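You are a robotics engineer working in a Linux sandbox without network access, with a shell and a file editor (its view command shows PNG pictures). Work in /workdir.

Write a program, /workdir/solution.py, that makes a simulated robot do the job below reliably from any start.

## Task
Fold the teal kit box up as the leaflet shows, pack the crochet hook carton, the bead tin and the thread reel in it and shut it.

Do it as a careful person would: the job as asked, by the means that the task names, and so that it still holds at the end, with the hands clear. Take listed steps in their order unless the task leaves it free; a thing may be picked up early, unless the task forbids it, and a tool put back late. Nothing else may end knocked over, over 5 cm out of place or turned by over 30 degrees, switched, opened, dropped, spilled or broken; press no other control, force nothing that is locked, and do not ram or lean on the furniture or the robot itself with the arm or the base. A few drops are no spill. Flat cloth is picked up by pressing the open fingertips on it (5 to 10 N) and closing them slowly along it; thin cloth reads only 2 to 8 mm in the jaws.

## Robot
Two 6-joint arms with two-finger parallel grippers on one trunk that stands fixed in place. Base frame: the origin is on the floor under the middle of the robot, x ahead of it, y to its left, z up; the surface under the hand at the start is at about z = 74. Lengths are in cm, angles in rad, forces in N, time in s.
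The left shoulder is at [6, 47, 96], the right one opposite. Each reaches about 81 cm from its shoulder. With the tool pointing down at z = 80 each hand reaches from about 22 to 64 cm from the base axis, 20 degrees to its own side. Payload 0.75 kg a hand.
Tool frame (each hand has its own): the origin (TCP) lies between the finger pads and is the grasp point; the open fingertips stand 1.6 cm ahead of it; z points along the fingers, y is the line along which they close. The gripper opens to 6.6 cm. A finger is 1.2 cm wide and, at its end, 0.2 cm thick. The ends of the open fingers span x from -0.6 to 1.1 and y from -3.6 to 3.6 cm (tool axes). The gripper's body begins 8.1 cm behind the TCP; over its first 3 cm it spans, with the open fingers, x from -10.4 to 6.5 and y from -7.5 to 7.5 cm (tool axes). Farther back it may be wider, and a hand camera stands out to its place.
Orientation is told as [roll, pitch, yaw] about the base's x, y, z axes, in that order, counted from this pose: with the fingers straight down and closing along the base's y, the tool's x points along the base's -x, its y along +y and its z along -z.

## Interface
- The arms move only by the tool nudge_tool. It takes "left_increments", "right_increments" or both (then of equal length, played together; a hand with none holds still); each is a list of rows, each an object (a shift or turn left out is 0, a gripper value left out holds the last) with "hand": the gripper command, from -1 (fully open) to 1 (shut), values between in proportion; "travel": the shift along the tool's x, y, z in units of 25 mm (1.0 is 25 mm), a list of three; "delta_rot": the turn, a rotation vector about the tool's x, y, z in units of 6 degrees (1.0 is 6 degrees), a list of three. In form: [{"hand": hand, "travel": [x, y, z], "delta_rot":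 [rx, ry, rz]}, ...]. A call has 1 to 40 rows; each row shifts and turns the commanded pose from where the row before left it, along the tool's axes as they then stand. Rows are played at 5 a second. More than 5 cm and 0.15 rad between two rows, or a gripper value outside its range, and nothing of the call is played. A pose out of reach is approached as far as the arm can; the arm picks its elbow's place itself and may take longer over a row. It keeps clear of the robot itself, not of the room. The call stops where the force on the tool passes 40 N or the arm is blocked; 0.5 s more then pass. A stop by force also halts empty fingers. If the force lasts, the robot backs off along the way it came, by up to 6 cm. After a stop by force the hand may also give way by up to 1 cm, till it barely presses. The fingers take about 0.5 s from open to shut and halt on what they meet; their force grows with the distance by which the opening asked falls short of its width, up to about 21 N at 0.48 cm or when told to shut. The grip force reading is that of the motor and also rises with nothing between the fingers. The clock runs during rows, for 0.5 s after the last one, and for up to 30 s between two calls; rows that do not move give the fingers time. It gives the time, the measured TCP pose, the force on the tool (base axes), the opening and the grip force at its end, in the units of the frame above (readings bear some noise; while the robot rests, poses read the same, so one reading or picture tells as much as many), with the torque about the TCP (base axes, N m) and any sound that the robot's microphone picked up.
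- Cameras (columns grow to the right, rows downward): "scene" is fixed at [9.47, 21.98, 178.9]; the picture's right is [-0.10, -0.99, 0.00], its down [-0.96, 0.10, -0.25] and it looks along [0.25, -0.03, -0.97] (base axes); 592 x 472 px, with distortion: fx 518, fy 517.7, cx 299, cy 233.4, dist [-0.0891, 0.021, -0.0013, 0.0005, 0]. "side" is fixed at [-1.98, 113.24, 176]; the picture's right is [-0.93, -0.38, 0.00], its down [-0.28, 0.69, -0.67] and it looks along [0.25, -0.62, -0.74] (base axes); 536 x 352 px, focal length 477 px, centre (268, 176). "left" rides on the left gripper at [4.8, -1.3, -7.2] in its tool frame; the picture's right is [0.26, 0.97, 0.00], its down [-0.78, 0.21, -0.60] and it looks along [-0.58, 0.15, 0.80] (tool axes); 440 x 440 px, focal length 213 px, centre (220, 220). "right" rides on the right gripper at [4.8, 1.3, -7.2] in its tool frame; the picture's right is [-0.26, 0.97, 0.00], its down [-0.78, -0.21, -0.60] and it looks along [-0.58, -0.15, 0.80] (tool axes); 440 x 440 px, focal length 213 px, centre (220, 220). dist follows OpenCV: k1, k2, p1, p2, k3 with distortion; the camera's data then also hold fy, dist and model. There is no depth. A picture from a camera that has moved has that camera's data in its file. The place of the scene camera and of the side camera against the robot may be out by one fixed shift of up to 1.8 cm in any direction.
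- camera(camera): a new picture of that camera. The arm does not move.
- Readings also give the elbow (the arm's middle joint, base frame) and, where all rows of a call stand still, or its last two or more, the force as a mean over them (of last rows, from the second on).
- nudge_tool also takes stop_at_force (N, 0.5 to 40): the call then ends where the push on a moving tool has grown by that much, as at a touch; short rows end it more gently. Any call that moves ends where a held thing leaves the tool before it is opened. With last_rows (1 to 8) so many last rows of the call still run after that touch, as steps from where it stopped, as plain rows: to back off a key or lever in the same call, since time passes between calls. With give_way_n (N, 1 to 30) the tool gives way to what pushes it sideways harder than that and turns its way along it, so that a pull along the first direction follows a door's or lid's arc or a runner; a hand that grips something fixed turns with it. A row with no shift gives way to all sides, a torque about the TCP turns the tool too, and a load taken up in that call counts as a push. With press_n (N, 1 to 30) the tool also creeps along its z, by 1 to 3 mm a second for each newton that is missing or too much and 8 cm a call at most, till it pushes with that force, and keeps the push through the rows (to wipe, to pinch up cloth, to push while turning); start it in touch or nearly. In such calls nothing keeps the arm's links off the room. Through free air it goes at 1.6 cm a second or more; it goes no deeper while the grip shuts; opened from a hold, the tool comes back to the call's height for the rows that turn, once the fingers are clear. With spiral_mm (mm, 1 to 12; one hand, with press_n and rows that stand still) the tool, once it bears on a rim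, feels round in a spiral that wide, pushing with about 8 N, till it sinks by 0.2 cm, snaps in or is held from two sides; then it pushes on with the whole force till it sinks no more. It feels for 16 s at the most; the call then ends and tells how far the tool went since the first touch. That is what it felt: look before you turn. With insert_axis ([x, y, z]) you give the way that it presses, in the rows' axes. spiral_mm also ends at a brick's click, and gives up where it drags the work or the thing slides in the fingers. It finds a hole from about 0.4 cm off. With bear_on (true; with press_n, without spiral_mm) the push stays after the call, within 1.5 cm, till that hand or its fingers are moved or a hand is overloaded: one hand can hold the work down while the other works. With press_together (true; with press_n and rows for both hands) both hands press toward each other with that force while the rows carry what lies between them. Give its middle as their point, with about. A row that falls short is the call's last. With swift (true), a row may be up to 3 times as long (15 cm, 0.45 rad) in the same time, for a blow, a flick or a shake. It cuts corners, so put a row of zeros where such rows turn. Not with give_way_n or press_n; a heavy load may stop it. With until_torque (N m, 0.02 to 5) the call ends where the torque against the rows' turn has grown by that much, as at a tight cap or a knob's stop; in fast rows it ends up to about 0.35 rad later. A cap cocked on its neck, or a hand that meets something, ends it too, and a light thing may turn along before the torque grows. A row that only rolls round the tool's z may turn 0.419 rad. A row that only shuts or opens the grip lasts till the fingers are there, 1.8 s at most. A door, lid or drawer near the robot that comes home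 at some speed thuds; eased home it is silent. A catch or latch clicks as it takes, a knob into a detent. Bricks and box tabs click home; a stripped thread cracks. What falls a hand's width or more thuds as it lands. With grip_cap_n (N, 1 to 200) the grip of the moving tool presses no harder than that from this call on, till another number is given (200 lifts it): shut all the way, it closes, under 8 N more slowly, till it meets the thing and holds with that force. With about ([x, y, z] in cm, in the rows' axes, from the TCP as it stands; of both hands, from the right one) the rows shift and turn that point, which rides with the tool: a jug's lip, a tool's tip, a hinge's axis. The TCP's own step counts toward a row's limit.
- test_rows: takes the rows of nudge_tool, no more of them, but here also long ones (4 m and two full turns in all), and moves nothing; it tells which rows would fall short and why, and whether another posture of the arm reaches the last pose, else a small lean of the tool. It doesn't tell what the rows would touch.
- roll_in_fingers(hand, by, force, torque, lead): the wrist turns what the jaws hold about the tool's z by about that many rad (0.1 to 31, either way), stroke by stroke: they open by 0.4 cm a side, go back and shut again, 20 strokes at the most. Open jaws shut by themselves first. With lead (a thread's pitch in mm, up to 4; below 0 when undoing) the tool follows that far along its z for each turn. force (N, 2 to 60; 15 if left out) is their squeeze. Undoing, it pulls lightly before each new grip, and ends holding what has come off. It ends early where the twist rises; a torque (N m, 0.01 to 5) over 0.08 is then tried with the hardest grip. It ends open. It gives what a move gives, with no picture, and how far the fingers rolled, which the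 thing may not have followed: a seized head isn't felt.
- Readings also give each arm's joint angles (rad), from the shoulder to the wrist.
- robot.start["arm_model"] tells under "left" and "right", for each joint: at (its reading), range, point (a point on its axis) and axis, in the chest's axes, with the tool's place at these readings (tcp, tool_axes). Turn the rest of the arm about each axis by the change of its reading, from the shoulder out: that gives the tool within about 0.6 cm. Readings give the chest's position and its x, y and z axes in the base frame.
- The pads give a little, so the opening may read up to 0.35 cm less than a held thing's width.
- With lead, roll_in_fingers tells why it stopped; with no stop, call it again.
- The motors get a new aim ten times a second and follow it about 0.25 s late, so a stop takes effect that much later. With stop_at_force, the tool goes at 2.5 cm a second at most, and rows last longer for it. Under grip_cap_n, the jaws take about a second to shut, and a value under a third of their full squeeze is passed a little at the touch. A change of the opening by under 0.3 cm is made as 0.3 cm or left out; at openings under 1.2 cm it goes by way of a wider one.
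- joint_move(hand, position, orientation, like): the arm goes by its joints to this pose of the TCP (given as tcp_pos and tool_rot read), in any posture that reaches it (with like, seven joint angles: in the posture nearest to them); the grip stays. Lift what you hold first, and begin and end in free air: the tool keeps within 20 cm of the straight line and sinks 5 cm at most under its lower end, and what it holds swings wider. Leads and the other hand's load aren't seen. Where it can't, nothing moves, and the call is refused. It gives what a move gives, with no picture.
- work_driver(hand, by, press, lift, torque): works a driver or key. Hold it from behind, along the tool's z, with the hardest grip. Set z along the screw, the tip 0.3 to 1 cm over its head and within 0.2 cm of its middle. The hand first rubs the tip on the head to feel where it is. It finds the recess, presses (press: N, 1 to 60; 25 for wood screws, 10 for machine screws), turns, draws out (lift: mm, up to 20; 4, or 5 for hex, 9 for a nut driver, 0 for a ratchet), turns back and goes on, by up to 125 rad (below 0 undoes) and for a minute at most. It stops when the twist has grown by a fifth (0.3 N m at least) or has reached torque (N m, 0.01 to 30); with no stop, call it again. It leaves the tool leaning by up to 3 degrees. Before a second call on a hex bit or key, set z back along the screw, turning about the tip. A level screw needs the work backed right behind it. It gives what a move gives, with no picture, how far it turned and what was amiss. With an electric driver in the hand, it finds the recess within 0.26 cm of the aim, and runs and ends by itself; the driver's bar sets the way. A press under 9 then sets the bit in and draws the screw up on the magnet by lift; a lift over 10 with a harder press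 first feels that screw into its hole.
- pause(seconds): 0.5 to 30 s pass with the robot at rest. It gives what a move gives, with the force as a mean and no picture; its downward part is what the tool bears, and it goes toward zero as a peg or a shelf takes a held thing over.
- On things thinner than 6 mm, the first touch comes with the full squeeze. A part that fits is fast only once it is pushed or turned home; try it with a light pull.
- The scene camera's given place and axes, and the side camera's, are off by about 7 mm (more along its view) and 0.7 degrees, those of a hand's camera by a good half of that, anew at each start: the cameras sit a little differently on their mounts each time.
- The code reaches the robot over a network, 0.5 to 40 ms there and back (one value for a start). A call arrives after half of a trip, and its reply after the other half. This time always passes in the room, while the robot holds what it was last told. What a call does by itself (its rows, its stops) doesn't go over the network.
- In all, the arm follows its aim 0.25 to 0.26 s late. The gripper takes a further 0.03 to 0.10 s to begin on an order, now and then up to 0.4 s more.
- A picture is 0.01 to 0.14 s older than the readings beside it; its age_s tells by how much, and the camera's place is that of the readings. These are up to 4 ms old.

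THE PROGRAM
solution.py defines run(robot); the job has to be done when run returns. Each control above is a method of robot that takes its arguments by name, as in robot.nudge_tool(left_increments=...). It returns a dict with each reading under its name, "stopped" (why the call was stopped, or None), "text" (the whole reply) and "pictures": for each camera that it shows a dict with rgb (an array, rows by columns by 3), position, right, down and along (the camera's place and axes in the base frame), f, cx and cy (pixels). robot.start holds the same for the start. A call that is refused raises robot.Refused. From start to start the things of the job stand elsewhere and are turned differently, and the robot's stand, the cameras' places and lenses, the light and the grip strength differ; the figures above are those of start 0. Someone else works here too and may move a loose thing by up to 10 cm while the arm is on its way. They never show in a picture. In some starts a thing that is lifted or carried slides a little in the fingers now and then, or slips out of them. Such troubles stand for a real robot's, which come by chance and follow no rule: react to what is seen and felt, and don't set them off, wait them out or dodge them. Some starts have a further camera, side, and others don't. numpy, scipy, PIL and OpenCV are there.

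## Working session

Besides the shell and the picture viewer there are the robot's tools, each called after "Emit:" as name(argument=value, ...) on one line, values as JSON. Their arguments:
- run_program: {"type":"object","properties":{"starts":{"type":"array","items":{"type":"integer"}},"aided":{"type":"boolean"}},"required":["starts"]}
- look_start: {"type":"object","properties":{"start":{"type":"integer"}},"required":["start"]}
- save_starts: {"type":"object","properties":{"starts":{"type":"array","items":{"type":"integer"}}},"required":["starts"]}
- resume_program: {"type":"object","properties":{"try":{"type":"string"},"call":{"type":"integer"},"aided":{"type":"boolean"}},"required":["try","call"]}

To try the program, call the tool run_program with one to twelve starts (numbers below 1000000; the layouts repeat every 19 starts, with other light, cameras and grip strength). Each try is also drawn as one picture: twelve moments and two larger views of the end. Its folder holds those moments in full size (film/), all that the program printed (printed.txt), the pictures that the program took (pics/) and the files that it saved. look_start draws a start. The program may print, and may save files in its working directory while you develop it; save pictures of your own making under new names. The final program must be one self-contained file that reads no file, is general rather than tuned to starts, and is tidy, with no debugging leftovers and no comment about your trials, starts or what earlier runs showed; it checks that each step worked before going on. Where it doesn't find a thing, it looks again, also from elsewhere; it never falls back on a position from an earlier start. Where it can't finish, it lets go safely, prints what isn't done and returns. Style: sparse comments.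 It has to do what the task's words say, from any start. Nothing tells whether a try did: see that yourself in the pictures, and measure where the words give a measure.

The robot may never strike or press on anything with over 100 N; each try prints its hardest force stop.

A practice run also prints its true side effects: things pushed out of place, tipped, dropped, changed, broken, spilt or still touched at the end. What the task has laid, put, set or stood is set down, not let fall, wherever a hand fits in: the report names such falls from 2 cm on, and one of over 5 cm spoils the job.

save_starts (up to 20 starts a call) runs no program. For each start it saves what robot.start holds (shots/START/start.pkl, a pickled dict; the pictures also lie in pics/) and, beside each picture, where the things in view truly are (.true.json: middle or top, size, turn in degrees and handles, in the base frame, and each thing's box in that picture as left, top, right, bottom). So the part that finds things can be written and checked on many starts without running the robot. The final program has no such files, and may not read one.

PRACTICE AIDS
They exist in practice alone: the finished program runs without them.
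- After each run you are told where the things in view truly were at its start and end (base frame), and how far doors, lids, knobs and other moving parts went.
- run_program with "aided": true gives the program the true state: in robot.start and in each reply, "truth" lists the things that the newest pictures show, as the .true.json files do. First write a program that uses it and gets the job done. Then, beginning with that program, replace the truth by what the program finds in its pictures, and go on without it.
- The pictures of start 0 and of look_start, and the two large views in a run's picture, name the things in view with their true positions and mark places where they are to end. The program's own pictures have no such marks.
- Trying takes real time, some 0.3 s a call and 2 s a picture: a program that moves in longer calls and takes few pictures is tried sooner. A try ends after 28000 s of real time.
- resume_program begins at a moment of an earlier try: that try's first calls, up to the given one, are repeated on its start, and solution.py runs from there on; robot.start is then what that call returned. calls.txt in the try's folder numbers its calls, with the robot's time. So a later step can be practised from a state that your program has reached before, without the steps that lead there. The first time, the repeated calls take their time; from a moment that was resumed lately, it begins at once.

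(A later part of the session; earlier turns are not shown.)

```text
truly, at the start (base frame, cm): teal kit box middle [47.1, 24.0, 74.1], turned -21.0 degrees; crochet hook carton middle [38.8, -11.5, 74.8], turned -11.0 degrees; teal kit box inside top [47.2, 24.2, 74.2], turned -21.0 degrees; bead tin middle [30.9, -1.8, 74.9], turned -125.0 degrees; thread reel middle [54.5, -2.9, 74.9], turned -121.0 degrees; teal kit box left front ear middle [32.6, 17.7, 74.1], turned to -0.0 degrees (shut 90.0, open 0.0); teal kit box left side middle [36.6, 28.1, 74.1], turned to -0.0 degrees (shut 90.0, open 0.0); teal kit box front wall middle [43.1, 13.6, 74.1], turned to -0.0 degrees (shut 90.0, open 0.0); teal kit box wall top middle [42.0, 10.9, 74.1], turned to -0.0 degrees (shut 90.0, open 0.0); teal kit box inner wall middle [41.0, 8.2, 74.1], turned to -0.0 degrees (shut 90.0, open 0.0); teal kit box left back ear middle [40.6, 38.5, 74.1], turned to 0.0 degrees (shut 90.0, open 0.0); teal kit box back wall middle [51.1, 34.5, 74.1], turned to -0.0 degrees (shut 90.0, open 0.0); teal kit box right front ear middle [53.6, 9.6, 74.1], turned to -0.0 degrees (shut 90.0, open 0.0); teal kit box right side middle [57.7, 20.0, 74.1], turned to -0.0 degrees (shut 90.0, open 0.0); teal kit box right back ear middle [61.6, 30.3, 74.1], turned to 0.0 degrees (shut 90.0, open 0.0); teal kit box left lid wing middle [45.5, 48.6, 74.1], turned to 0.0 degrees (shut 90.0, open 0.0)
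truly, at the end (base frame, cm): teal kit box middle [39.6, 0.0, 74.1], turned 1.0 degrees; crochet hook carton middle [39.9, 3.0, 75.0], turned 1.0 degrees; teal kit box inside top [39.6, 0.1, 74.2], turned 1.0 degrees; bead tin middle [36.0, -2.5, 75.1], turned -178.0 degrees; thread reel middle [43.5, -2.1, 75.1], turned -109.0 degrees; small bead cup middle [49.0, -63.5, 75.3], turned -90.0 degrees; cone seat middle [45.0, -73.0, 75.1], turned -90.0 degrees; teal kit box wall top middle [39.7, -8.3, 79.5], turned to 94.9 degrees (shut 90.0, open 0.0); teal kit box left front ear middle [34.0, -8.3, 76.8], turned to 89.6 degrees (shut 90.0, open 0.0); lime thread cone middle [54.0, -72.0, 79.9], turned -90.0 degrees; teal kit box front wall middle [39.7, -8.5, 76.8], turned to 89.5 degrees (shut 90.0, open 0.0); teal kit box left back ear middle [33.7, 8.2, 76.8], turned to 89.5 degrees (shut 90.0, open 0.0); teal kit box inner wall middle [39.7, -8.0, 76.8], turned to 84.3 degrees (shut 90.0, open 0.0); teal kit box back wall middle [39.4, 8.6, 76.8], turned to 87.9 degrees (shut 90.0, open 0.0); teal kit box lid flap middle [39.7, -7.6, 76.7], turned to 86.1 degrees (shut 90.0, open 0.0); teal kit box right front ear middle [45.4, -8.2, 76.8], turned to 89.6 degrees (shut 90.0, open 0.0)
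truly, parts that move: teal kit box left front ear turns from 90 (shut) to 0 (open) degrees: -0 at the start, -43.4 to 161.2 on the way, 89.6 at the end; teal kit box left side turns from 90 (shut) to 0 (open) degrees: -0 at the start, -0 to 153.7 on the way, 89.8 at the end; teal kit box front wall turns from 90 (shut) to 0 (open) degrees: -0 at the start, -0.3 to 90.6 on the way, 89.5 at the end; teal kit box wall top turns from 90 (shut) to 0 (open) degrees: -0 at the start, -1.2 to 96.3 on the way, 94.9 at the end; teal kit box inner wall turns from 90 (shut) to 0 (open) degrees: -0 at the start, -0.6 to 136.7 on the way, 84.3 at the end; teal kit box left back ear turns from 90 (shut) to 0 (open) degrees: 0 at the start, -43.3 to 90.1 on the way, 89.5 at the end; teal kit box back wall turns from 90 (shut) to 0 (open) degrees: -0 at the start, -14.8 to 90.5 on the way, 87.9 at the end; teal kit box right front ear turns from 90 (shut) to 0 (open) degrees: -0 at the start, -58.4 to 159 on the way, 89.6 at the end

start 131: the program ran to its end; ended at 1016 s after 580 calls; force stops 3, the hardest at 45 N; side effects: none; picture: runs/075_start131/film.png
truly, at the start (base frame, cm): teal kit box middle [32.4, 20.2, 74.1], turned 14.0 degrees; crochet hook carton middle [41.7, -21.4, 74.8], turned 16.0 degrees; teal kit box inside top [32.4, 20.4, 74.2], turned 14.0 degrees; bead tin middle [31.1, -11.0, 74.9], turned -107.0 degrees; thread reel middle [39.8, -3.4, 74.9], turned -62.0 degrees; teal kit box right side middle [43.4, 23.0, 74.1], turned to -0.0 degrees (shut 90.0, open 0.0); teal kit box front wall middle [35.1, 9.4, 74.1], turned to -0.0 degrees (shut 90.0, open 0.0); teal kit box right front ear middle [46.0, 12.2, 74.1],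 turned to -0.0 degrees (shut 90.0, open 0.0); teal kit box wall top middle [35.8, 6.5, 74.1], turned to -0.0 degrees (shut 90.0, open 0.0); teal kit box inner wall middle [36.5, 3.7, 74.1], turned to -0.0 degrees (shut 90.0, open 0.0); teal kit box back wall middle [29.7, 31.1, 74.1], turned to -0.0 degrees (shut 90.0, open 0.0); teal kit box left side middle [21.4, 17.5, 74.1], turned to -0.0 degrees (shut 90.0, open 0.0); teal kit box right back ear middle [40.6, 33.7, 74.1], turned to 0.0 degrees (shut 90.0, open 0.0); teal kit box left front ear middle [24.2, 6.7, 74.1], turned to -0.0 degrees (shut 90.0, open 0.0); teal kit box left back ear middle [18.8, 28.3, 74.1], turned to 0.0 degrees (shut 90.0, open 0.0); teal kit box lid middle [27.1, 41.5, 74.1], turned to -0.0 degrees (shut 90.0, open 0.0)
truly, at the end (base frame, cm): teal kit box middle [38.7, -0.8, 74.1], turned -1.0 degrees; crochet hook carton middle [38.3, 2.1, 75.0], turned -1.0 degrees; teal kit box inside top [38.7, -0.6, 74.2], turned -1.0 degrees; bead tin middle [35.1, -2.9, 75.1], turned -108.0 degrees; thread reel middle [42.4, -3.3, 75.1], turned -58.0 degrees; small bead cup middle [44.0, -68.5, 75.3], turned -90.0 degrees; teal kit box wall top middle [38.5, -9.0, 79.5], turned to 95.1 degrees (shut 90.0, open 0.0); cone seat middle [40.0, -78.0, 75.1], turned -90.0 degrees; teal kit box left front ear middle [32.8, -8.9, 76.8], turned to 89.6 degrees (shut 90.0, open 0.0); lime thread cone middle [49.0, -77.0, 79.9], turned -90.0 degrees; teal kit box left back ear middle [33.1, 7.6, 76.8], turned to 89.5 degrees (shut 90.0, open 0.0); teal kit box front wall middle [38.5, -9.3, 76.8], turned to 89.5 degrees (shut 90.0, open 0.0); teal kit box back wall middle [38.8, 7.8, 76.8], turned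 to 87.8 degrees (shut 90.0, open 0.0); teal kit box inner wall middle [38.5, -8.7, 76.8], turned to 84.1 degrees (shut 90.0, open 0.0); teal kit box lid flap middle [38.5, -8.4, 77.0], turned to 86.9 degrees (shut 90.0, open 0.0); teal kit box right front ear middle [44.2, -9.1, 76.8], turned to 89.6 degrees (shut 90.0, open 0.0)
truly, parts that move: teal kit box right side turns from 90 (shut) to 0 (open) degrees: -0 at the start, -0 to 157.4 on the way, 89.8 at the end; teal kit box front wall turns from 90 (shut) to 0 (open) degrees: -0 at the start, -0.2 to 90.6 on the way, 89.5 at the end; teal kit box right front ear turns from 90 (shut) to 0 (open) degrees: -0 at the start, -57.9 to 158.1 on the way, 89.6 at the end; teal kit box wall top turns from 90 (shut) to 0 (open) degrees: -0 at the start, -0.1 to 96.4 on the way, 95.1 at the end; teal kit box inner wall turns from 90 (shut) to 0 (open) degrees: -0 at the start, -0.1 to 140.5 on the way, 84.1 at the end; teal kit box back wall turns from 90 (shut) to 0 (open) degrees: -0 at the start, -17.2 to 90.5 on the way, 87.8 at the end; teal kit box left side turns from 90 (shut) to 0 (open) degrees: -0 at the start, -0 to 154.3 on the way, 89.8 at the end; teal kit box right back ear turns from 90 (shut) to 0 (open) degrees: 0 at the start, -57.8 to 91.8 on the way, 89.5 at the end

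start 132: the program ran to its end; ended at 1068 s after 619 calls; force stops 8, the hardest at 42 N; side effects: none; picture: runs/075_start132/film.png
truly, at the start (base frame, cm): teal kit box middle [39.8, 16.4, 74.1], turned -24.0 degrees; crochet hook carton middle [32.7, -15.6, 74.8], turned 10.0 degrees; teal kit box inside top [39.8, 16.5, 74.2], turned -24.0 degrees; bead tin middle [30.2, -4.6, 74.9], turned -109.0 degrees; thread reel middle [43.9, -11.7, 74.9], turned -84.0 degrees; teal kit box left side middle [29.4, 21.0, 74.1], turned to -0.0 degrees (shut 90.0, open 0.0); teal kit box back wall middle [44.3, 26.6, 74.1], turned to -0.0 degrees (shut 90.0, open 0.0); teal kit box left back ear middle [34.0, 31.1, 74.1], turned to 0.0 degrees (shut 90.0, open 0.0); teal kit box front wall middle [35.2, 6.2, 74.1], turned to -0.0 degrees (shut 90.0, open 0.0); teal kit box left front ear middle [25.0, 10.8, 74.1], turned to -0.0 degrees (shut 90.0, open 0.0); teal kit box right side middle [50.1, 11.8, 74.1], turned to -0.0 degrees (shut 90.0, open 0.0); teal kit box inner wall middle [32.9, 0.9, 74.1], turned to -0.0 degrees (shut 90.0, open 0.0); teal kit box wall top middle [34.1, 3.5, 74.1], turned to -0.0 degrees (shut 90.0, open 0.0); teal kit box right front ear middle [45.6, 1.6, 74.1], turned to -0.0 degrees (shut 90.0, open 0.0); teal kit box right back ear middle [54.6, 22.0, 74.1], turned to 0.0 degrees (shut 90.0, open 0.0); teal kit box lid middle [48.7, 36.5, 74.1], turned to 0.0 degrees (shut 90.0, open 0.0)
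truly, at the end (base frame, cm): teal kit box middle [39.0, -0.9, 74.1], turned 1.0 degrees; crochet hook carton middle [38.7, 2.4, 75.0], turned 1.0 degrees; teal kit box inside top [39.0, -0.8, 74.2], turned 1.0 degrees; bead tin middle [35.5, -3.5, 75.1], turned -155.0 degrees; thread reel middle [42.7, -3.3, 75.1], turned -129.0 degrees; small bead cup middle [44.0, -68.5, 75.3], turned -90.0 degrees; teal kit box wall top middle [39.2, -9.1, 79.5], turned to 94.9 degrees (shut 90.0, open 0.0); teal kit box left front ear middle [33.5, -9.2, 76.8], turned to 89.6 degrees (shut 90.0, open 0.0); cone seat middle [40.0, -78.0, 75.1], turned -90.0 degrees; teal kit box front wall middle [39.2, -9.4, 76.8], turned to 89.5 degrees (shut 90.0, open 0.0); teal kit box inner wall middle [39.2, -8.8, 76.8], turned to 84.4 degrees (shut 90.0, open 0.0); teal kit box lid flap middle [39.2, -8.5, 76.6], turned to 85.7 degrees (shut 90.0, open 0.0); teal kit box left back ear middle [33.1, 7.3, 76.8], turned to 89.5 degrees (shut 90.0, open 0.0); teal kit box back wall middle [38.8, 7.7, 76.8], turned to 87.9 degrees (shut 90.0, open 0.0); teal kit box right front ear middle [44.9, -9.0, 76.8], turned to 89.6 degrees (shut 90.0, open 0.0)
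truly, parts that move: teal kit box left side turns from 90 (shut) to 0 (open) degrees: -0 at the start, -0 to 154.1 on the way, 89.8 at the end; teal kit box back wall turns from 90 (shut) to 0 (open) degrees: -0 at the start, -15.7 to 90.5 on the way, 87.9 at the end; teal kit box left back ear turns from 90 (shut) to 0 (open) degrees: 0 at the start, -45.2 to 92.5 on the way, 89.5 at the end; teal kit box front wall turns from 90 (shut) to 0 (open) degrees: -0 at the start, -0.2 to 90.6 on the way, 89.5 at the end; teal kit box left front ear turns from 90 (shut) to 0 (open) degrees: -0 at the start, -45.2 to 158.3 on the way, 89.6 at the end; teal kit box right side turns from 90 (shut) to 0 (open) degrees: -0 at the start, -0 to 153.6 on the way, 89.8 at the end; teal kit box inner wall turns from 90 (shut) to 0 (open) degrees: -0 at the start, -0.8 to 129.7 on the way, 84.4 at the end; teal kit box wall top turns from 90 (shut) to 0 (open) degrees: -0 at the start, -0.4 to 96.2 on the way, 94.9 at the end
```

```bash
cd /workdir && grep -n "def calibrate" -B2 -A75 src/f_bench.py | cut -c1-170
```

```text
80-        raise Setback('the flat blank cannot be seen')
81-
82:    def calibrate(self):
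83-        """Finds the flat blank and learns from many views of it how each arm and camera errs."""
84-        box, hands = self.box, self.hands
85-        self.find_blank()
86-        for hand in SHOULDER:
87-            pictures = []
88-            for pose in survey_poses(hand, box):
89-                hands.travel(hand, pose, height=14)
90-                pictures.append(hands.picture(hand))
91-            hands.stow(hand)
92-            box.fit_fingertips(hand, pictures)
93-            fingers = np.uint8(np.median([picture.known for picture in pictures], 0) < .5)
94-            hands.clear[hand] = np.float32(1 - fingers)
95-            for picture in pictures:
96-                picture.known *= hands.clear[hand]
97-            if sum(box.observe(picture) for picture in pictures) < len(pictures) - 1:
98-                raise Setback('the views of the blank do not agree')
99-        for camera in ('scene', *SHOULDER):
100-            box.settle(camera)
101-
102-    def watch(self, y=None):
103-        """Posts the right hand in front of the box, clear of the left, for its camera to look on."""
104-        point = vec(38, (self.box['y'] if y is None else y) - 35, TABLE + 16)
105-        poses = [tip_at(point, about(UP, 90) @ frame(vec(sin(lean), 0, -cos(lean)), vec(0, 1, 0)), OPEN) for lean in (50, 40, 30)]
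106-        self.hands.park('right', next((pose for pose in poses if margin('right', [pose]) > 0), poses[-1]))
107-
108-    def look(self, *hands, guesses=()):
109-        """Measures the box with the scene camera and these hands' cameras, from where they are.
110-
111-        Each guess gives angles and spreads for some folds; the one that fits best holds.
112-        """
113-        box, pictures = self.box, [self.hands.picture(camera) for camera in ('scene', *hands)]
114-        for picture in pictures:
115-            picture.hide([(vec(*xy, TABLE + 1), KINDS[name].width / 2 + .5)
116-                          for name, spot in self.things.items() for xy in spine(name, spot)], *box.eye(picture))
117-        for doubtful in (False, True):
118-            fits = []
119-            for guess in guesses or [{}]:
120-                box.guess(guess)
121-                trial = deepcopy(box)
122-                if doubtful:
123-                    trial.doubt()
124-                if trial.observe(*pictures):
125-                    fits.append(trial)
126-            if fits:
127-                best = min(fits, key=lambda fit: fit.cost)
128-                box.state, box.P = best.state, best.P
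129-                return True
130-        return False
131-
132-    def inspect(self, hand, u, v, *others, folds=(), guesses=()):
133-        """Measures the box from over (u, v) till the folds are known; looks for it afresh if it has moved."""
134-        box = self.box
135-        for _ in range(2):
136-            for pose in list(viewpoints(hand, box.point(u, v, 2), max(18, box.height() + 3)))[:3]:
137-                self.hands.travel(hand, pose)
138-                if self.look(hand, *others, guesses=guesses) and all(box.spread(name) < 4.5 for name in folds):
139-                    return
140-            self.stow_both()
141-            box.search(self.hands.picture('scene'), range(-40, 41, 4))
142-            self.look(guesses=guesses)
143-        raise Setback('the box does not look as it should')
144-
145-    def check(self, hands, u, v, *folds, guesses=()):
146-        """Measures the box after it was handled, and moves the first of the hands for that only if need be."""
147-        self.box.jostle()
148-        seen = self.look(*hands, guesses=guesses)
149-        if not seen or any(self.box.spread(name) > 4 for name in folds):
150-            self.inspect(hands[0], u, v, *hands[1:], folds=folds, guesses=() if seen else guesses)
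151-
152-    def let_up(self, hand, by=8):
153-        touch = self.hands.aim[hand]._replace(force=np.zeros(3))
154-        self.hands.move(hand, touch, shifted(touch, by * UP))
155-
156-    def drag_blank(self, goal):
157-        """Draws the flat blank to a place under both fingertips."""
```

```bash
cd /workdir && ls runs/075_start128 runs/075_start128/pics | head -90 | tr '\n' ' '; echo; head -40 runs/075_start128/calls.txt | cut -c1-150; cat pv.py | head -40
```

```text
runs/075_start128: calls.txt film film.png pics printed.txt solution.py  runs/075_start128/pics: 000_left.json 000_left.png 000_right.json 000_right.png 000_scene.json 000_scene.png 000_side.json 000_side.png 004_scene.json 004_scene.png 006_left.json 006_left.png 009_left.json 009_left.png 012_left.json 012_left.png 016_left.json 016_left.png 020_left.json 020_left.png 025_left.json 025_left.png 027_left.json 027_left.png 033_scene.json 033_scene.png 035_left.json 035_left.png 038_left.json 038_left.png 041_left.json 041_left.png 045_left.json 045_left.png 049_left.json 049_left.png 053_left.json 053_left.png 056_left.json 056_left.png 062_scene.json 062_scene.png 064_left.json 064_left.png 066_left.json 066_left.png 069_left.json 069_left.png 073_left.json 073_left.png 077_left.json 077_left.png 081_left.json 081_left.png 083_left.json 083_left.png 089_scene.json 089_scene.png 091_left.json 091_left.png 093_left.json 093_left.png 096_left.json 096_left.png 100_left.json 100_left.png 104_left.json 104_left.png 108_left.json 108_left.png 110_left.json 110_left.png 116_scene.json 116_scene.png 118_left.json 118_left.png 120_left.json 120_left.png 122_left.json 122_left.png 126_left.json 
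1 3.0 s nudge_tool
2 6.5 s nudge_tool
3 6.5 s camera
4 9.7 s nudge_tool
5 9.7 s camera
6 12.8 s nudge_tool
7 12.8 s camera
8 19.8 s nudge_tool
9 19.8 s camera
10 28.4 s nudge_tool
11 32.9 s nudge_tool
12 32.9 s camera
13 41.4 s nudge_tool
14 46.0 s nudge_tool
15 46.0 s camera
16 54.5 s nudge_tool
17 60.2 s nudge_tool
18 60.2 s camera
19 64.6 s nudge_tool
20 64.6 s camera
21 71.1 s nudge_tool
22 73.2 s nudge_tool
23 74.3 s nudge_tool
24 75.9 s nudge_tool
25 75.9 s camera
26 79.3 s nudge_tool
27 79.3 s camera
28 82.4 s nudge_tool
29 82.4 s camera
30 89.4 s nudge_tool
31 89.4 s camera
32 97.9 s nudge_tool
33 102.5 s nudge_tool
34 102.5 s camera
35 111.0 s nudge_tool
36 115.5 s nudge_tool
37 115.5 s camera
38 124.1 s nudge_tool
39 129.8 s nudge_tool
40 129.8 s camera
"""pv.py RUN FIRSTCALL LASTCALL [cols] [scale] [camera]: montage of the program's pictures -> /tmp/m.png"""
import glob,os,sys,cv2,numpy as np
d='runs/'+sys.argv[1]; lo,hi=int(sys.argv[2]),int(sys.argv[3])
cols=int(sys.argv[4]) if len(sys.argv)>4 else 5; sc=float(sys.argv[5]) if len(sys.argv)>5 else .8
only=sys.argv[6] if len(sys.argv)>6 else ''
cams=[l.split() for l in open(d+'/calls.txt') if 'camera' in l]
fs=sorted(glob.glob(d+'/pics/*.png'),key=lambda f:int(os.path.basename(f).split('_')[0]))
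fs=[f for f in fs if not os.path.basename(f).startswith('000')]
ims=[]
for c,f in zip(cams,fs):
    if lo<=int(c[0])<=hi and only in os.path.basename(f):
        im=cv2.imread(f)
        if 'scene' in f: im=im[16:456,76:516]
        im=cv2.resize(im,None,fx=sc,fy=sc)
        cv2.putText(im,f'{c[0]} t={c[1]} {os.path.basename(f)[:-4]}',(4,16),0,.5,(0,255,255),1)
        ims.append(im)
print(len(ims))
while len(ims)%cols: ims.append(ims[0]*0)
cv2.imwrite('/tmp/m.png',np.vstack([np.hstack(ims[i:i+cols]) for i in range(0,len(ims),cols)]))
```

```bash
cd /workdir && python3 pv.py 075_start128 1 20 4 0.9 && sed -n 1,81p src/f_bench.py | cut -c1-170
```

```text
8
# ---------------------------------------------------------------- finding and moving things on the bench

FOLDING_PLACE, PACKING_PLACE = vec(39.5, 19), vec(38.5, -1.5)
WORKING_ROOM = [PACKING_PLACE + np.array([(u0, v0), (u1, v0), (u1, 20), (u0, 20)])
                for u0, u1, v0 in ((-9, 9, -20), (-20, 12, -9), (0, 12.5, -13.5), (1.5, 7.5, -32))]
END = {-1: 'near', 1: 'far'}


def glide(box, goal):
    """The box's centre and turn along a slide that ends square at the goal."""
    start = vec(box['x'], box['y'])
    return [(vec(*start + (goal - start) * k, TABLE), about(UP, box['yaw'] * (1 - k))) for k in np.linspace(0, 1, 7)]


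def footprints(box, poses):
    """For each panel, its corners over the table in all of the box's poses."""
    return [np.vstack([points @ R.T + centre for centre, R in poses])[:, :2] for points in box.corners()]


def survey_poses(hand, box, count=7):
    """Poses that show the blank from many sides, the most upright one first."""
    random, poses = np.random.RandomState(1), []
    for _ in range(6000):
        tip = vec(*random.uniform((30, box['y'] - 24, TABLE + 9), (46, box['y'] + 22, TABLE + 16)))
        pose = tip_at(tip, leaning(hand, tip, *random.uniform((0, -170, -110), (50, 170, 110))), OPEN)
        sight = unit(box.point(0, 0) - pose.p - pose.R @ vec(4.8, 0, -7.2))
        in_view = sight @ pose.R @ vec(-.5, 0, .87) > .87 and sight[2] < -.5
        if in_view and 28 < (pose.p - 9 * pose.R[:, 2])[0] < 45 and margin(hand, [pose]) > .8:
            poses.append(pose)
            if len(poses) == 80:
                break
    if len(poses) < count:
        raise Failure(f'the {hand} hand cannot get a view of the blank')
    joints = np.array([inverse(hand, pose.p, pose.R) for pose in poses]) * (2, 2, 2, 1, 1.5, .5)
    chosen = [int(np.argmin([pose.R[2, 2] + .1 * abs(q[5]) for pose, q in zip(poses, joints)]))]
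    while len(chosen) < count:
        chosen.append(int(np.linalg.norm(joints[:, None] - joints[chosen], axis=2).min(1).argmax()))
    return [poses[k] for k in chosen]


def viewpoints(hand, spot, distance):
    for lean, spin, bearing in ((5, 0, 0), (20, 70, -40), (20, -70, 40), (25, 0, 0), (35, 60, 20), (35, -60, -20), (45, 0, 0),
                                (25, 0, 60)):
        R = leaning(hand, spot, lean, spin, bearing)
        pose = tip_at(spot - distance * R[:, 2], R, OPEN)
        if margin(hand, [pose]) > 0 and pose.p[0] > 21.5:
            yield pose


class Bench:
    """Keeps track of the box and the things, and moves them about."""

    def __init__(self, robot):
        self.box = Tracker()
        self.hands = Hands(robot, self.box)
        self.things, self.set_down = {}, set()
        for hand in SHOULDER:
            data, pose = robot.start['pictures'][hand], self.hands.read(hand)
            axes = np.array([data['right'], data['down'], data['along']])
            self.box.mounts[hand] = pose.R.T @ (data['position'] - pose.p), axes @ pose.R

    def stow_both(self):
        for hand in SHOULDER:
            self.hands.stow(hand)

    def find_blank(self):
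        """Searches for the flat blank with the scene camera and, failing that, with each hand's."""
        box, hands = self.box, self.hands
        self.stow_both()
        scene = picture = hands.picture('scene')
        for hand in (None, *SHOULDER):
            box.restart(FOLDING_PLACE)
            if hand:
                hands.travel(hand, next(viewpoints(hand, box.point(0, 0), 28)), height=16)
                picture = hands.picture(hand)
                hands.stow(hand)
            box.search(picture, range(-80, 81, 4))
            if box.observe(picture) and (picture is scene or box.observe(scene)):
                return
        raise Setback('the flat blank cannot be seen')
```

```bash
cd /workdir && cat src/c_track.py | cut -c1-170
```

```text
# ---------------------------------------------------------------- tracking the box and the arms' errors

class Fit:
    """Matches the box to several pictures at once.

    It varies z: for each picture a shift and a turn of the box before the camera, and then the loose folds.
    """

    def __init__(self, tracker, pictures):
        self.tracker, self.pictures, self.first_fold = tracker, pictures, 6 * len(pictures)
        self.loose = [tracker.index[name][0] for name in FOLDS if tracker.spread(name) > 1.8]
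        self.sights = [tracker.sight(picture, tracker.state) for picture in pictures]
        self.pivots = [vec(0, 0, np.clip(t[2], 12, 200)) for _, t in self.sights]
        self.prior = self.linearised(tracker.state)[2]
        self.precision, self.z = np.linalg.inv(self.prior), np.zeros(len(self.prior))

    def coordinates(self, state):
        parts = []
        for picture, (R0, t0), pivot in zip(self.pictures, self.sights, self.pivots):
            R, t = self.tracker.sight(picture, state)
            S = R @ R0.T
            parts += [t - pivot - S @ (t0 - pivot), np.degrees(turn_of(S))]
        return np.concatenate(parts + [(state - self.tracker.state)[self.loose]])

    def linearised(self, state):
        """z at a state, its derivative by the state, and its covariance with the play in the arms."""
        here = self.coordinates(state)
        H = np.column_stack([self.coordinates(state + d) - here for d in np.eye(len(state)) * .01]) / .01
        return here, H, H @ (self.tracker.P + np.diag(self.tracker.play ** 2)) @ H.T

    def view(self, n, z):
        (R, t), pivot, shift, S = self.sights[n], self.pivots[n], z[6 * n:][:3], turned(np.radians(z[6 * n + 3:][:3]))
        state = self.tracker.state.copy()
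        state[self.loose] += z[self.first_fold:]
        return S @ R, S @ (t - pivot) + pivot + shift, self.tracker.angles(state)

    def residual(self, n, z, level):
        picture = self.pictures[n]
        return picture.residual(*self.view(n, z), level if picture.camera in SHOULDER else max(level // 2, 2))

    def cost(self, z, level):
        return z @ self.precision @ z + sum(np.square(self.residual(n, z, level)).sum() for n in range(len(self.pictures)))

    def descend(self, level, rounds):
        """Gauss-Newton on pictures that are level times smaller. Returns the information that they hold."""
        cost, unit_steps = self.cost(self.z, level), np.eye(len(self.z))
        for _ in range(rounds):
            information, slope = np.zeros_like(self.prior), self.precision @ self.z
            for n, picture in enumerate(self.pictures):
                own = np.r_[6 * n:6 * n + 6, self.first_fold:len(self.z)]
                cm = .35 * level * self.pivots[n][2] / picture.K[0, 0]
                steps = np.minimum(cm * np.r_[1, 1, 2, 5, 5, 3, [10] * len(self.loose)], 6)
                J = np.stack([self.residual(n, self.z + d, level) - self.residual(n, self.z - d, level)
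                              for d in steps[:, None] * unit_steps[own]]) / np.float32(2 * steps[:, None])
                information[np.ix_(own, own)] += J @ J.T
                slope[own] += J @ self.residual(n, self.z, level)
            start, before, dz = self.z, cost, -np.linalg.solve(information + self.precision, slope)
            for stride in (.3, 1, 2, 4):
                trial = self.cost(start + stride * dz, level)
                if trial >= cost:
                    break
                self.z, cost = start + stride * dz, trial
            if before - cost < .5:
                break
        return information

    def scan(self, level):
        """Tries each fold that is little known at all of its likely angles."""
        for i in range(self.first_fold, len(self.z)):
            reach = 2.5 * np.sqrt(self.prior[i, i])
            if reach > 10:
                trials = np.tile(self.z, (2 * int(reach / 4) + 2, 1))
                trials[1:, i] = np.linspace(-reach, reach, len(trials) - 1)
                self.z = min(trials, key=lambda z: self.cost(z, level))

    def solve(self):
        blur = min(4 * np.sqrt(np.trace(self.prior[6 * n:, 6 * n:][:2, :2])) * picture.K[0, 0] / self.pivots[n][2]
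                   for n, picture in enumerate(self.pictures))
        for level in (32, 16):
            if 3 * level < blur:
                self.descend(level, 5)
        for level in (8, 4):
            self.scan(level)
            self.descend(level, 7)
        return self.descend(2, 4)

    def misfit(self):
        """The worst shares of missing and of surplus teal, and how unlikely z is."""
        shares = [picture.misfit(picture.render(*self.view(n, self.z))) for n, picture in enumerate(self.pictures)]
        return np.r_[np.max(shares, 0), self.z @ self.precision @ self.z]


class Tracker:
    """A Kalman filter over the box's pose, its folds, the joints' offsets and the cameras' mounts."""

    # for each unknown, its spread at the start and its play from picture to picture
    UNKNOWNS = {'x': ([9], [0]), 'y': ([9], [0]), 'yaw': ([30], [0]), **{name: ([.05], [0]) for name in FOLDS},
                'scene': ([1.2] * 3 + [.7] * 3, [.07] * 3 + [.03] * 3),
                **{hand: ([1.2, 1.2, 1.2, 3.5, 2.5, 2.5, .4, .4, .5, .3, .3, .3],
                          [.1, .1, .1, .3, .25, .25, .06, .06, .06, .1, .1, .1]) for hand in SHOULDER}}

    def __init__(self):
        self.spreads, self.play = (np.concatenate(part) for part in zip(*self.UNKNOWNS.values()))
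        owners = np.array([name for name, (spreads, _) in self.UNKNOWNS.items() for _ in spreads])
        self.index = {name: np.flatnonzero(owners == name) for name in self.UNKNOWNS}
        self.mounts, self.cost = {}, 0.0
        self.restart((0, 0))

    def restart(self, centre):
        self.P = np.diag(self.spreads ** 2)
        self.state = np.r_[centre, np.zeros(len(self.P) - 2)]

    def __getitem__(self, name):
        return float(self.state[self.index[name][0]])

    def spread(self, name):
        return float(np.sqrt(self.P[self.index[name][0], self.index[name][0]]))

    def expect(self, name, value, spread):
        i = self.index[name][0]
        self.state[i], self.P[i], self.P[:, i] = value, 0, 0
        self.P[i, i] = spread ** 2

    def guess(self, values):
        for name, (value, spread) in values.items():
            self.expect(name, value, spread)

    def loosen(self, name, spread):
        self.expect(name, self[name], np.hypot(self.spread(name), spread))

    def jostle(self, shift=1.1, turn=2.5):
        for name, spread in (('x', shift), ('y', shift), ('yaw', turn)):
            self.loosen(name, spread)

    def doubt(self):
        self.jostle(2, 6)
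        for name in FOLDS:
            if abs(self[name]) > 3:
                self.expect(name, self[name], max(self.spread(name), 10))

    def settle(self, camera):
        """Takes a camera's calibration as final."""
        self.P[self.index[camera]], self.P[:, self.index[camera]] = 0, 0

    def offsets(self, hand):
        return np.radians(self.state[self.index[hand][:6]])

    @staticmethod
    def angles(state):
        return tuple(state[3:3 + len(FOLDS)])

    def corners(self):
        return folded(self.angles(self.state))[0]

    def height(self):
        return self.corners()[..., 2].max()

    def direction(self, u, v, h=0.0):
        return about(UP, self['yaw']) @ vec(u, v, h)

    def point(self, u, v, h=0.0):
        return vec(self['x'], self['y'], TABLE) + self.direction(u, v, h)

    def eye(self, picture, state=None):
        """The camera's true place and axes."""
        error = (self.state if state is None else state)[self.index[picture.camera]]
        place, axes = picture.place + error[-6:-3], picture.axes
        if picture.camera in SHOULDER:
            p, R = forward(picture.camera, picture.joints + np.radians(error[:6]))
            place, axes = self.mounts[picture.camera]
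            place, axes = p + R @ (place + error[-6:-3]), axes @ R.T
        return place, turned(np.radians(error[-3:])) @ axes

    def sight(self, picture, state):
        """Rotation and shift from the box's axes to the camera's."""
        place, axes = self.eye(picture, state)
        return axes @ about(UP, state[2]), axes @ (vec(state[0], state[1], TABLE) - place)

    def expected(self, picture):
        return picture.render(*self.sight(picture, self.state), self.angles(self.state))

    def fit_fingertips(self, hand, pictures):
        """Corrects a hand camera's mount by where it sees the open fingertips."""
        gray = np.float32(np.percentile([p.rgb.max(2) for p in pictures], 70, axis=0))
        rows = self.index[hand][6:]

        def pixel(point, error):
            place, axes = self.mounts[hand]
            return pictures[0].pixels(turned(np.radians(error[3:])) @ axes @ (point - place - error[:3]))

        for side in (-1, 1):
            tip, error = vec(.25, 3.46 * side, 1.6), self.state[rows]
            expected = pixel(tip, error)
            along = unit(expected - pixel(vec(.25, 3.9 * side, -.5), error))
            corner = np.int32(expected) - 45
            patch = cv2.resize(gray[corner[1]:corner[1] + 90, corner[0]:corner[0] + 90], None, fx=3, fy=3)
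            dark, light = np.percentile(patch, [8, 60])
            _, labels, stats, _ = cv2.connectedComponentsWithStats(np.uint8(patch <= dark + .4 * (light - dark)))
            finger = (np.argwhere(labels == 1 + stats[1:, 4].argmax())[:, ::-1] + .5) / 3 - .5 + corner
            seen = np.mean([finger[(finger @ about(UP, a)[:2, :2] @ along).argmax()] for a in (-42, 42)], 0)
            H = np.zeros((2, len(self.state)))
            H[:, rows] = np.column_stack([pixel(tip, error + d) - expected for d in np.eye(6) * .01]) / .01
            inverse_spread = np.linalg.inv(H @ self.P @ H.T + np.eye(2))
            if (seen - expected) @ inverse_spread @ (seen - expected) < 16:
                gain = self.P @ H.T @ inverse_spread
                self.state += gain @ (seen - expected)
                self.P -= gain @ H @ self.P

    def screen(self, picture):
        """Leaves out of a picture what the robot's platform covers and the print on the lid."""
        place, axes = self.eye(picture)
        picture.cover((np.array([(-30, -70, 77), (20.5, -70, 77), (20.5, 70, 77), (-30, 70, 77)]) - place) @ axes.T)
        R, t = self.sight(picture, self.state)
        lid, normal = (part[list(PANELS).index('lid')] @ R.T for part in folded(self.angles(self.state))[:2])
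        if normal @ (lid[0] + t) > 0:
            picture.cover(.84 * lid[:4] + .16 * lid[:4].mean(0) + t)

    def observe(self, *pictures):
        """Fits the box to pictures of one moment, each from another camera. Returns whether it fitted."""
        for picture in pictures:
            self.screen(picture)
        pictures = [picture for picture in pictures if (self.expected(picture) * picture.known).sum() > 1500]
        if not pictures:
            return False
        fit = Fit(self, pictures)
        information = fit.solve()
        if (fit.misfit() > (.2, .15, 35 + 10 * len(pictures))).any():
            return False
        state = self.state
        for _ in range(3):
            here, H, prior = fit.linearised(state)
            gain, precision = self.P @ H.T, np.linalg.inv(prior)
            state = self.state + gain @ precision @ (fit.z - here + H @ (state - self.state))
        self.state, self.cost = state, fit.cost(fit.z, 2)
        self.P -= gain @ (precision - precision @ np.linalg.inv(precision + information) @ precision) @ gain.T
        self.P = (self.P + self.P.T) / 2
        return True

    def search(self, picture, turns):
        """Moves the estimate to where the box's outline, turned by one of the turns, matches a picture best."""
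        plan = Plan()
        eye = self.eye(picture)
        found = plan.of(picture, (1.4 * picture.teal - .4) * picture.known, *eye)
        shape = plan.of(picture, self.expected(picture), *eye)
        centre = ((vec(self['x'], self['y']) - plan.low) * plan.per_cm)[::-1]
        best = None
        for turn in turns:
            warp = cv2.getRotationMatrix2D(tuple(centre), turn, 1)
            warp[:, 2] += 80 - centre
            score = cv2.filter2D(found, -1, cv2.warpAffine(shape, warp, (161, 161)), borderType=cv2.BORDER_CONSTANT)
            if best is None or score.max() > best[0]:
                best = score.max(), plan.xy[np.unravel_index(score.argmax(), score.shape)], turn
        _, (x, y), turn = best
        self.guess({'x': (x, 2), 'y': (y, 2), 'yaw': (self['yaw'] + turn, 4)})
```

View /tmp/m.png

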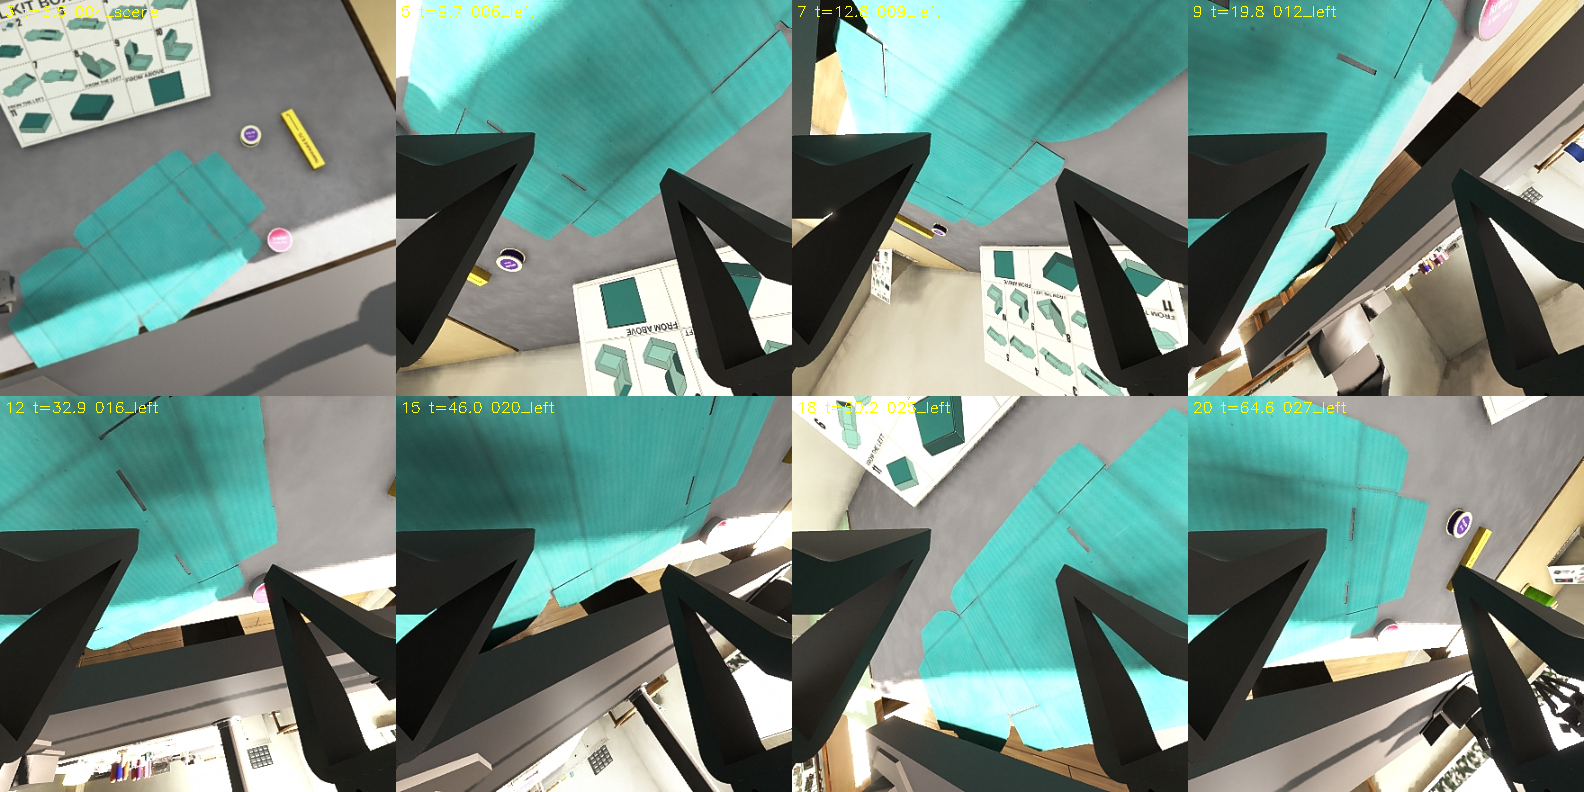

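```bash
cd /workdir && cat src/b_model.py | cut -c1-170; ls *.py | tr '\n' ' '
```

```text
# ---------------------------------------------------------------- the blank and how it looks

CARD = .15
Panel = namedtuple('Panel', 'parent hinge outward outline')


def blank():
    def panel(parent, hinge, outward, outline):
        return Panel(parent, vec(*hinge, 0), vec(*outward, 0), np.array(outline, float))

    def strip(parent, start, half):
        return panel(parent, (0, start), (0, np.sign(start)), half + [(-u, v) for u, v in half[::-1]])

    panels = {'base': strip(None, 0, [(8.6, -8.45), (8.6, 8.45)]),
              'front': strip('base', -8.45, [(8.6, -13.86), (8.6, -8.45)]),
              'top': strip('front', -13.86, [(8.6, -14.35), (8.6, -13.86)]),
              'inner': strip('top', -14.35, [(8.2, -19.6), (8.2, -14.35)]),
              'back': strip('base', 8.45, [(8.6, 8.45), (8.6, 13.85)]),
              'lid': strip('back', 13.85, [(8.25, 13.85), (8.25, 30.1)]),
              'flap': strip('lid', 30.1, [(7.8, 30.1), (7.8, 33), (6.6, 34.75)])}
    side = [(8.6, -8.22), (14, -8.22), (14, 8.22), (8.6, 8.22)]
    ear = [(8.75, 8.22), (14, 8.22), (14, 12.9), (12.8, 14.1), (8.75, 14.1)]
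    wing = [(8.25, 14.3), (9.55, 14.75), (10.95, 15.85), (12.05, 17.55), (12.95, 19.75), (12.95, 28.15), (8.25, 29.7)]
    for s, name in ((-1, 'near'), (1, 'far')):
        panels[name + ' side'] = panel('base', (8.6 * s, 0), (s, 0), np.array(side) * (s, 1))
        panels[name + ' wing'] = panel('lid', (8.25 * s, 0), (s, 0), np.array(wing) * (s, 1))
        for t, end in ((-1, ' front ear'), (1, ' back ear')):
            panels[name + end] = panel(name + ' side', (0, 8.22 * t), (0, t), np.array(ear) * (s, t))
    return panels


PANELS = blank()
FOLDS = [name for name in PANELS if name != 'base']


def cut_edges(name):
    """The free edges of a panel in short pieces: start, end and outward normal."""
    outline = PANELS[name].outline
    neighbours = [np.float32(p.outline) for n, p in PANELS.items() if n == PANELS[name].parent or p.parent == name]
    pieces = []
    for p, q in zip(outline, np.roll(outline, -1, 0)):
        normal = unit([q[1] - p[1], p[0] - q[0]])
        normal *= np.sign(normal @ (p - outline.mean(0)))
        ends = np.linspace(p, q, int(np.linalg.norm(q - p) / 1.5) + 2)
        for a, b in zip(ends, ends[1:]):
            beyond = tuple(map(float, (a + b) / 2 + .03 * normal))
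            if all(cv2.pointPolygonTest(other, beyond, False) <= 0 for other in neighbours):
                pieces.append([a, b, normal])
    return np.array(pieces).reshape(-1, 3, 2)


OUTLINES = np.array([np.pad(p.outline, ((0, 7 - len(p.outline)), (0, 0)), 'edge') for p in PANELS.values()])
CUTS = np.concatenate([cut_edges(name) for name in PANELS])
CUT_PANELS = np.concatenate([[n] * len(cut_edges(name)) for n, name in enumerate(PANELS)]).astype(int)


@lru_cache(4)
def folded(angles):
    """The panels' corners and normals and the cut edges in the box's axes, for a tuple of the folds' angles."""
    frames = {'base': (np.eye(3), vec(0, 0, .09))}
    for name, angle in zip(FOLDS, angles):
        panel = PANELS[name]
        R, t = frames[panel.parent]
        S = about(cross(panel.outward, UP), angle)
        frames[name] = R @ S, t + R @ (panel.hinge - S @ panel.hinge)
    R, t = map(np.array, zip(*frames.values()))
    axes = R.transpose(0, 2, 1)
    cuts = CUTS @ axes[CUT_PANELS, :2]
    return OUTLINES @ axes[:, :2] + t[:, None], axes[:, 2], cuts[:, :2] + t[CUT_PANELS, None], cuts[:, 2]


def in_front(polygon, near=1.5):
    if polygon[:, 2].min() >= near:
        return polygon
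    kept = []
    for p, q in zip(polygon, np.roll(polygon, -1, 0)):
        if p[2] >= near:
            kept.append(p)
        if (p[2] >= near) != (q[2] >= near):
            kept.append(p + (q - p) * (near - p[2]) / (q[2] - p[2]))
    return np.array(kept)


def disc(size):
    return cv2.getStructuringElement(cv2.MORPH_ELLIPSE, (size, size))


def shrunk(image, k):
    return cv2.resize(image, None, fx=1 / k, fy=1 / k, interpolation=cv2.INTER_AREA)


class Picture:
    """An undistorted picture, with where it is teal and where the robot does not hide the view."""

    def __init__(self, camera, data, joints=None):
        self.camera, self.joints, self.levels = camera, joints, {}
        self.K = np.array([[data['f'], 0, data['cx'] - .5], [0, data.get('fy', data['f']), data['cy'] - .5], [0, 0, 1]])
        self.rgb = data['rgb'] if data.get('dist') is None else cv2.undistort(data['rgb'], self.K, vec(*data['dist']))
        self.place = vec(*data['position'])
        self.axes = np.array([data['right'], data['down'], data['along']], float)
        r, g, b = cv2.split(np.float32(self.rgb))
        self.teal = np.clip(((np.minimum(g, 1.15 * b) - r) / (g + r + 12) - .06) / .22, 0, 1)
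        level = np.median(g[self.teal > .9]) if (self.teal > .9).sum() > 500 else 150
        dark = cv2.GaussianBlur(np.float32(self.rgb.max(2)), (0, 0), .8) < .42 * level
        dark &= cv2.GaussianBlur(self.teal, (0, 0), 1) < .6
        self.known = 1 - np.float32(cv2.dilate(cv2.morphologyEx(np.uint8(dark), cv2.MORPH_OPEN, disc(7)), disc(7)))

    def pixels(self, points):
        """Projects points given in the camera's axes."""
        return points[..., :2] / points[..., 2:] * np.diag(self.K)[:2] + self.K[:2, 2]

    def hide(self, balls, place, axes):
        for centre, radius in balls:
            point = axes @ (centre - place)
            if point[2] > 2 * radius:
                size = self.K[0, 0] * radius * np.linalg.norm(point) / point[2] ** 2
                cv2.circle(self.known, np.int32(self.pixels(point)).tolist(), int(size) + 2, 0, -1)

    def cover(self, polygon):
        polygon = in_front(polygon)
        if len(polygon):
            cv2.fillConvexPoly(self.known, np.int32(self.pixels(polygon)), 0)

    def render(self, R, t, angles, k=1):
        """Where the card would show teal, k times smaller, if (R, t) led from the box's axes to the camera's."""
        size = np.array(self.teal.shape) // k
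        image = np.zeros(4 * size, np.uint8)

        def corners(points):
            return np.int32(np.round(((self.pixels(points) + .5) * 4 / k - .5) * 16))

        faces, normals, cuts, outward = (part @ R.T for part in folded(tuple(angles)))
        faces, cuts = faces + t, cuts + t
        heights = (faces[:, 0] * normals).sum(1)
        for face in faces - (CARD / 2 * np.sign(heights)[:, None] * normals)[:, None]:
            face = in_front(face)
            if len(face):
                cv2.fillConvexPoly(image, corners(face), 255, 8, 4)
        middles = cuts.mean(1)
        part = heights[:, None] / (normals @ middles.T + 1e-9)
        sides = np.cross(faces, np.roll(faces, -1, 1)) @ middles.T
        hidden = (part > 0) & ((1 - part) * middles[:, 2] > .05) & ((sides >= 0).all(1) | (sides <= 0).all(1))
        seen = ((outward * middles).sum(1) < 0) & (cuts[..., 2].min(1) > 1.5) & ~hidden.any(0)
        half = CARD / 2 * normals[CUT_PANELS, None]
        cv2.fillPoly(image, list(corners(np.hstack([cuts + half, cuts[:, ::-1] - half])[seen])), 0, 8, 4)
        return np.float32(shrunk(image, 4)) / 255

    def residual(self, R, t, angles, k):
        model = self.render(R, t, angles, k)
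        if k not in self.levels:
            teal, known = (shrunk(image[:k * model.shape[0], :k * model.shape[1]], k)
                           for image in (self.teal * self.known, self.known))
            self.levels[k] = teal / (known + 1e-6), known ** 3 * k ** 1.25 / 4
        teal, weight = self.levels[k]
        return cv2.GaussianBlur((model - teal) * weight, (5, 5), .9).ravel()

    def misfit(self, model):
        """The share of the model that is not teal, and the share of its fringe that is."""
        inside = model * self.known
        core = np.uint8(model > .5)
        fringe = (cv2.dilate(core, disc(15)) - cv2.dilate(core, disc(5))) * self.known
        return ((inside * (self.teal < .3)).sum() / (inside.sum() + 300),
                (fringe * (self.teal > .7)).sum() / (fringe.sum() + 300))


class Plan:
    """A top view of the table as a raster."""

    def __init__(self, low=(10, -55), high=(80, 80), per_cm=2):
        self.low, self.per_cm = vec(*low), per_cm
        self.xy = np.stack(np.meshgrid(*[np.arange(a, b, 1 / per_cm) for a, b in zip(low, high)], indexing='ij'), -1)

    def of(self, picture, image, place, axes, height=0.0):
        points = (np.dstack([self.xy, np.full(self.xy.shape[:2], TABLE + height)]) - place) @ axes.T
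        uv = np.float32(np.where(points[..., 2:] > 1, picture.pixels(points), -9))
        return cv2.remap(image, uv[..., 0], uv[..., 1], cv2.INTER_LINEAR)

    def cells(self, xy):
        return np.clip(np.int32(np.round((xy - self.low) * self.per_cm)), 0, np.array(self.xy.shape[:2]) - 1)

    def distances(self, areas):
        """How far each cell is from the nearest of the areas, each the hull of some points."""
        free = np.ones(self.xy.shape[:2], np.uint8)
        for area in areas:
            cv2.fillConvexPoly(free, cv2.convexHull(self.cells(area)[:, ::-1].copy()), 0)
        return cv2.distanceTransform(free, cv2.DIST_L2, 5) / self.per_cm


core.py data.py dev.py dry.py ed.py fl.py jumps.py mk.py mock.py montage.py pm.py prim.py pv.py rect.py reg.py rl.py sm.py solution.py t_a.py t_b.py t_c.py t_cal1.py t_cal2.py t_cl.py t_cw.py t_d.py t_d2.py t_e.py t_ed.py t_f.py t_fit1.py t_g.py t_h.py t_sw.py t_tip.py t_top.py t_x.py t_y.py te.py ti.py top.py tr.py vis.py x_body.py x_drop.py x_fall.py x_jam.py x_push.py x_tuck.py xlib.py 
```

```bash
cd /workdir && cat runs/075_start128/pics/006_left.json | head -c 900; echo; cat runs/075_start128/pics/004_scene.json | head -c 700; echo; sed -n 1,164p src/a_geom.py | grep -n "^def \|^class \|^[A-Z_]* =" | cut -c1-150; grep -n "def picture" -A16 src/e_hands.py | cut -c1-160; grep -n "def read" -A14 src/e_hands.py | cut -c1-160; ls shots | head -30 | tr '\n' ' '
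```

```text
{"position": [32.16, 18.96, 95.4], "right": [0.4085, 0.9078, -0.0947], "down": [0.7785, -0.2923, 0.5555], "along": [0.4766, -0.3007, -0.8261], "f": 213.3, "cx": 220.0, "cy": 220.0, "age_s": 0.055}
{"position": [11.22, 15.84, 175.41], "right": [-0.3175, -0.9483, 0.0], "down": [-0.9118, 0.3053, -0.2747], "along": [0.2605, -0.0872, -0.9615], "f": 563.0, "cx": 299.0, "cy": 233.4, "fy": 562.7, "dist": [-0.0891, 0.021, -0.0013, 0.0005, 0], "model": "radial", "age_s": 0.031}
15:TABLE = 74.0
16:UP = np.array([0.0, 0.0, 1.0])
17:FLAT = np.array([1.0, 1.0, 0.0])
20:class Setback(Exception):
24:class Failure(Exception):
28:def vec(*values):
32:def unit(v):
36:def cos(deg):
40:def sin(deg):
44:def polar(deg):
48:def wrap(rad):
52:def cross(a, b):
56:def turned(rotvec):
60:def turn_of(R):
64:def about(axis, deg):
68:def frame(z, y):
76:SHOULDER = {'left': vec(6, 47, 96), 'right': vec(6, -47, 96)}
78:STIFFNESS = vec(90, 265, 227, 12, 37, 10)
79:OPEN = 6.6
82:def forearm_axes(waist, slope):
89:def forward(hand, q):
98:def inverse(hand, p, R):
114:def margin(hand, way):
127:def friction_band(q):
138:def wind_up(hand, q, force):
150:def tip_at(point, R, gap=None, force=0, y=0.0, x=.25):
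155:def shifted(way, by):
159:def leaning(hand, point, lean, spin=0, bearing=0):
174:    def picture(self, camera):
175-        data = self.robot.camera(camera=camera)['pictures'][camera]
176-        picture = Picture(camera, data, self.joints(camera) if camera in SHOULDER else None)
177-        for hand in SHOULDER:
178-            if hand != camera:
179-                picture.hide(arm_balls(self.pose(hand), vec(*self.reading[hand + '_elbow']), hand), *self.tracker.eye(picture))
180-            elif self.gap(hand) > OPEN - .5:
181-                picture.known *= self.clear.get(hand, 1)
182-        return picture
183-
184-
185-class Crease:
186-    """A fold line as one hand works on it. Places are (out, h): across the line and up from the table."""
187-
188-    def __init__(self, hand, origin, outward, pitch=0, sign=None):
189-        self.hand, self.origin, self.outward, self.pitch = hand, origin, outward, pitch
190-        along = cross(UP, outward)
76:    def read(self, hand):
77-        return Way(vec(*self.reading[hand + '_tcp_pos']), tool_axes(self.reading[hand + '_tool_rot']))
78-
79-    def joints(self, hand):
80-        return inverse(hand, *self.read(hand)[:2])
81-
82-    def pose(self, hand):
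83-        return Way(*forward(hand, self.joints(hand) + self.tracker.offsets(hand)))
84-
85-    def tip(self, hand, y=0.0, x=.25):
86-        pose = self.pose(hand)
87-        return pose.p + pose.R @ vec(x, y, 1.6)
88-
89-    def gap(self, hand):
90-        return self.reading[hand + '_finger_gap']
0 1 10 11 12 13 14 15 16 17 18 2 3 4 5 6 7 8 9 
```

Emit:
save_starts(starts=[128])

```text
shots/128: start.pkl, pics/000_scene.true.json, pics/000_right.true.json, pics/000_left.true.json, pics/000_side.true.json
```

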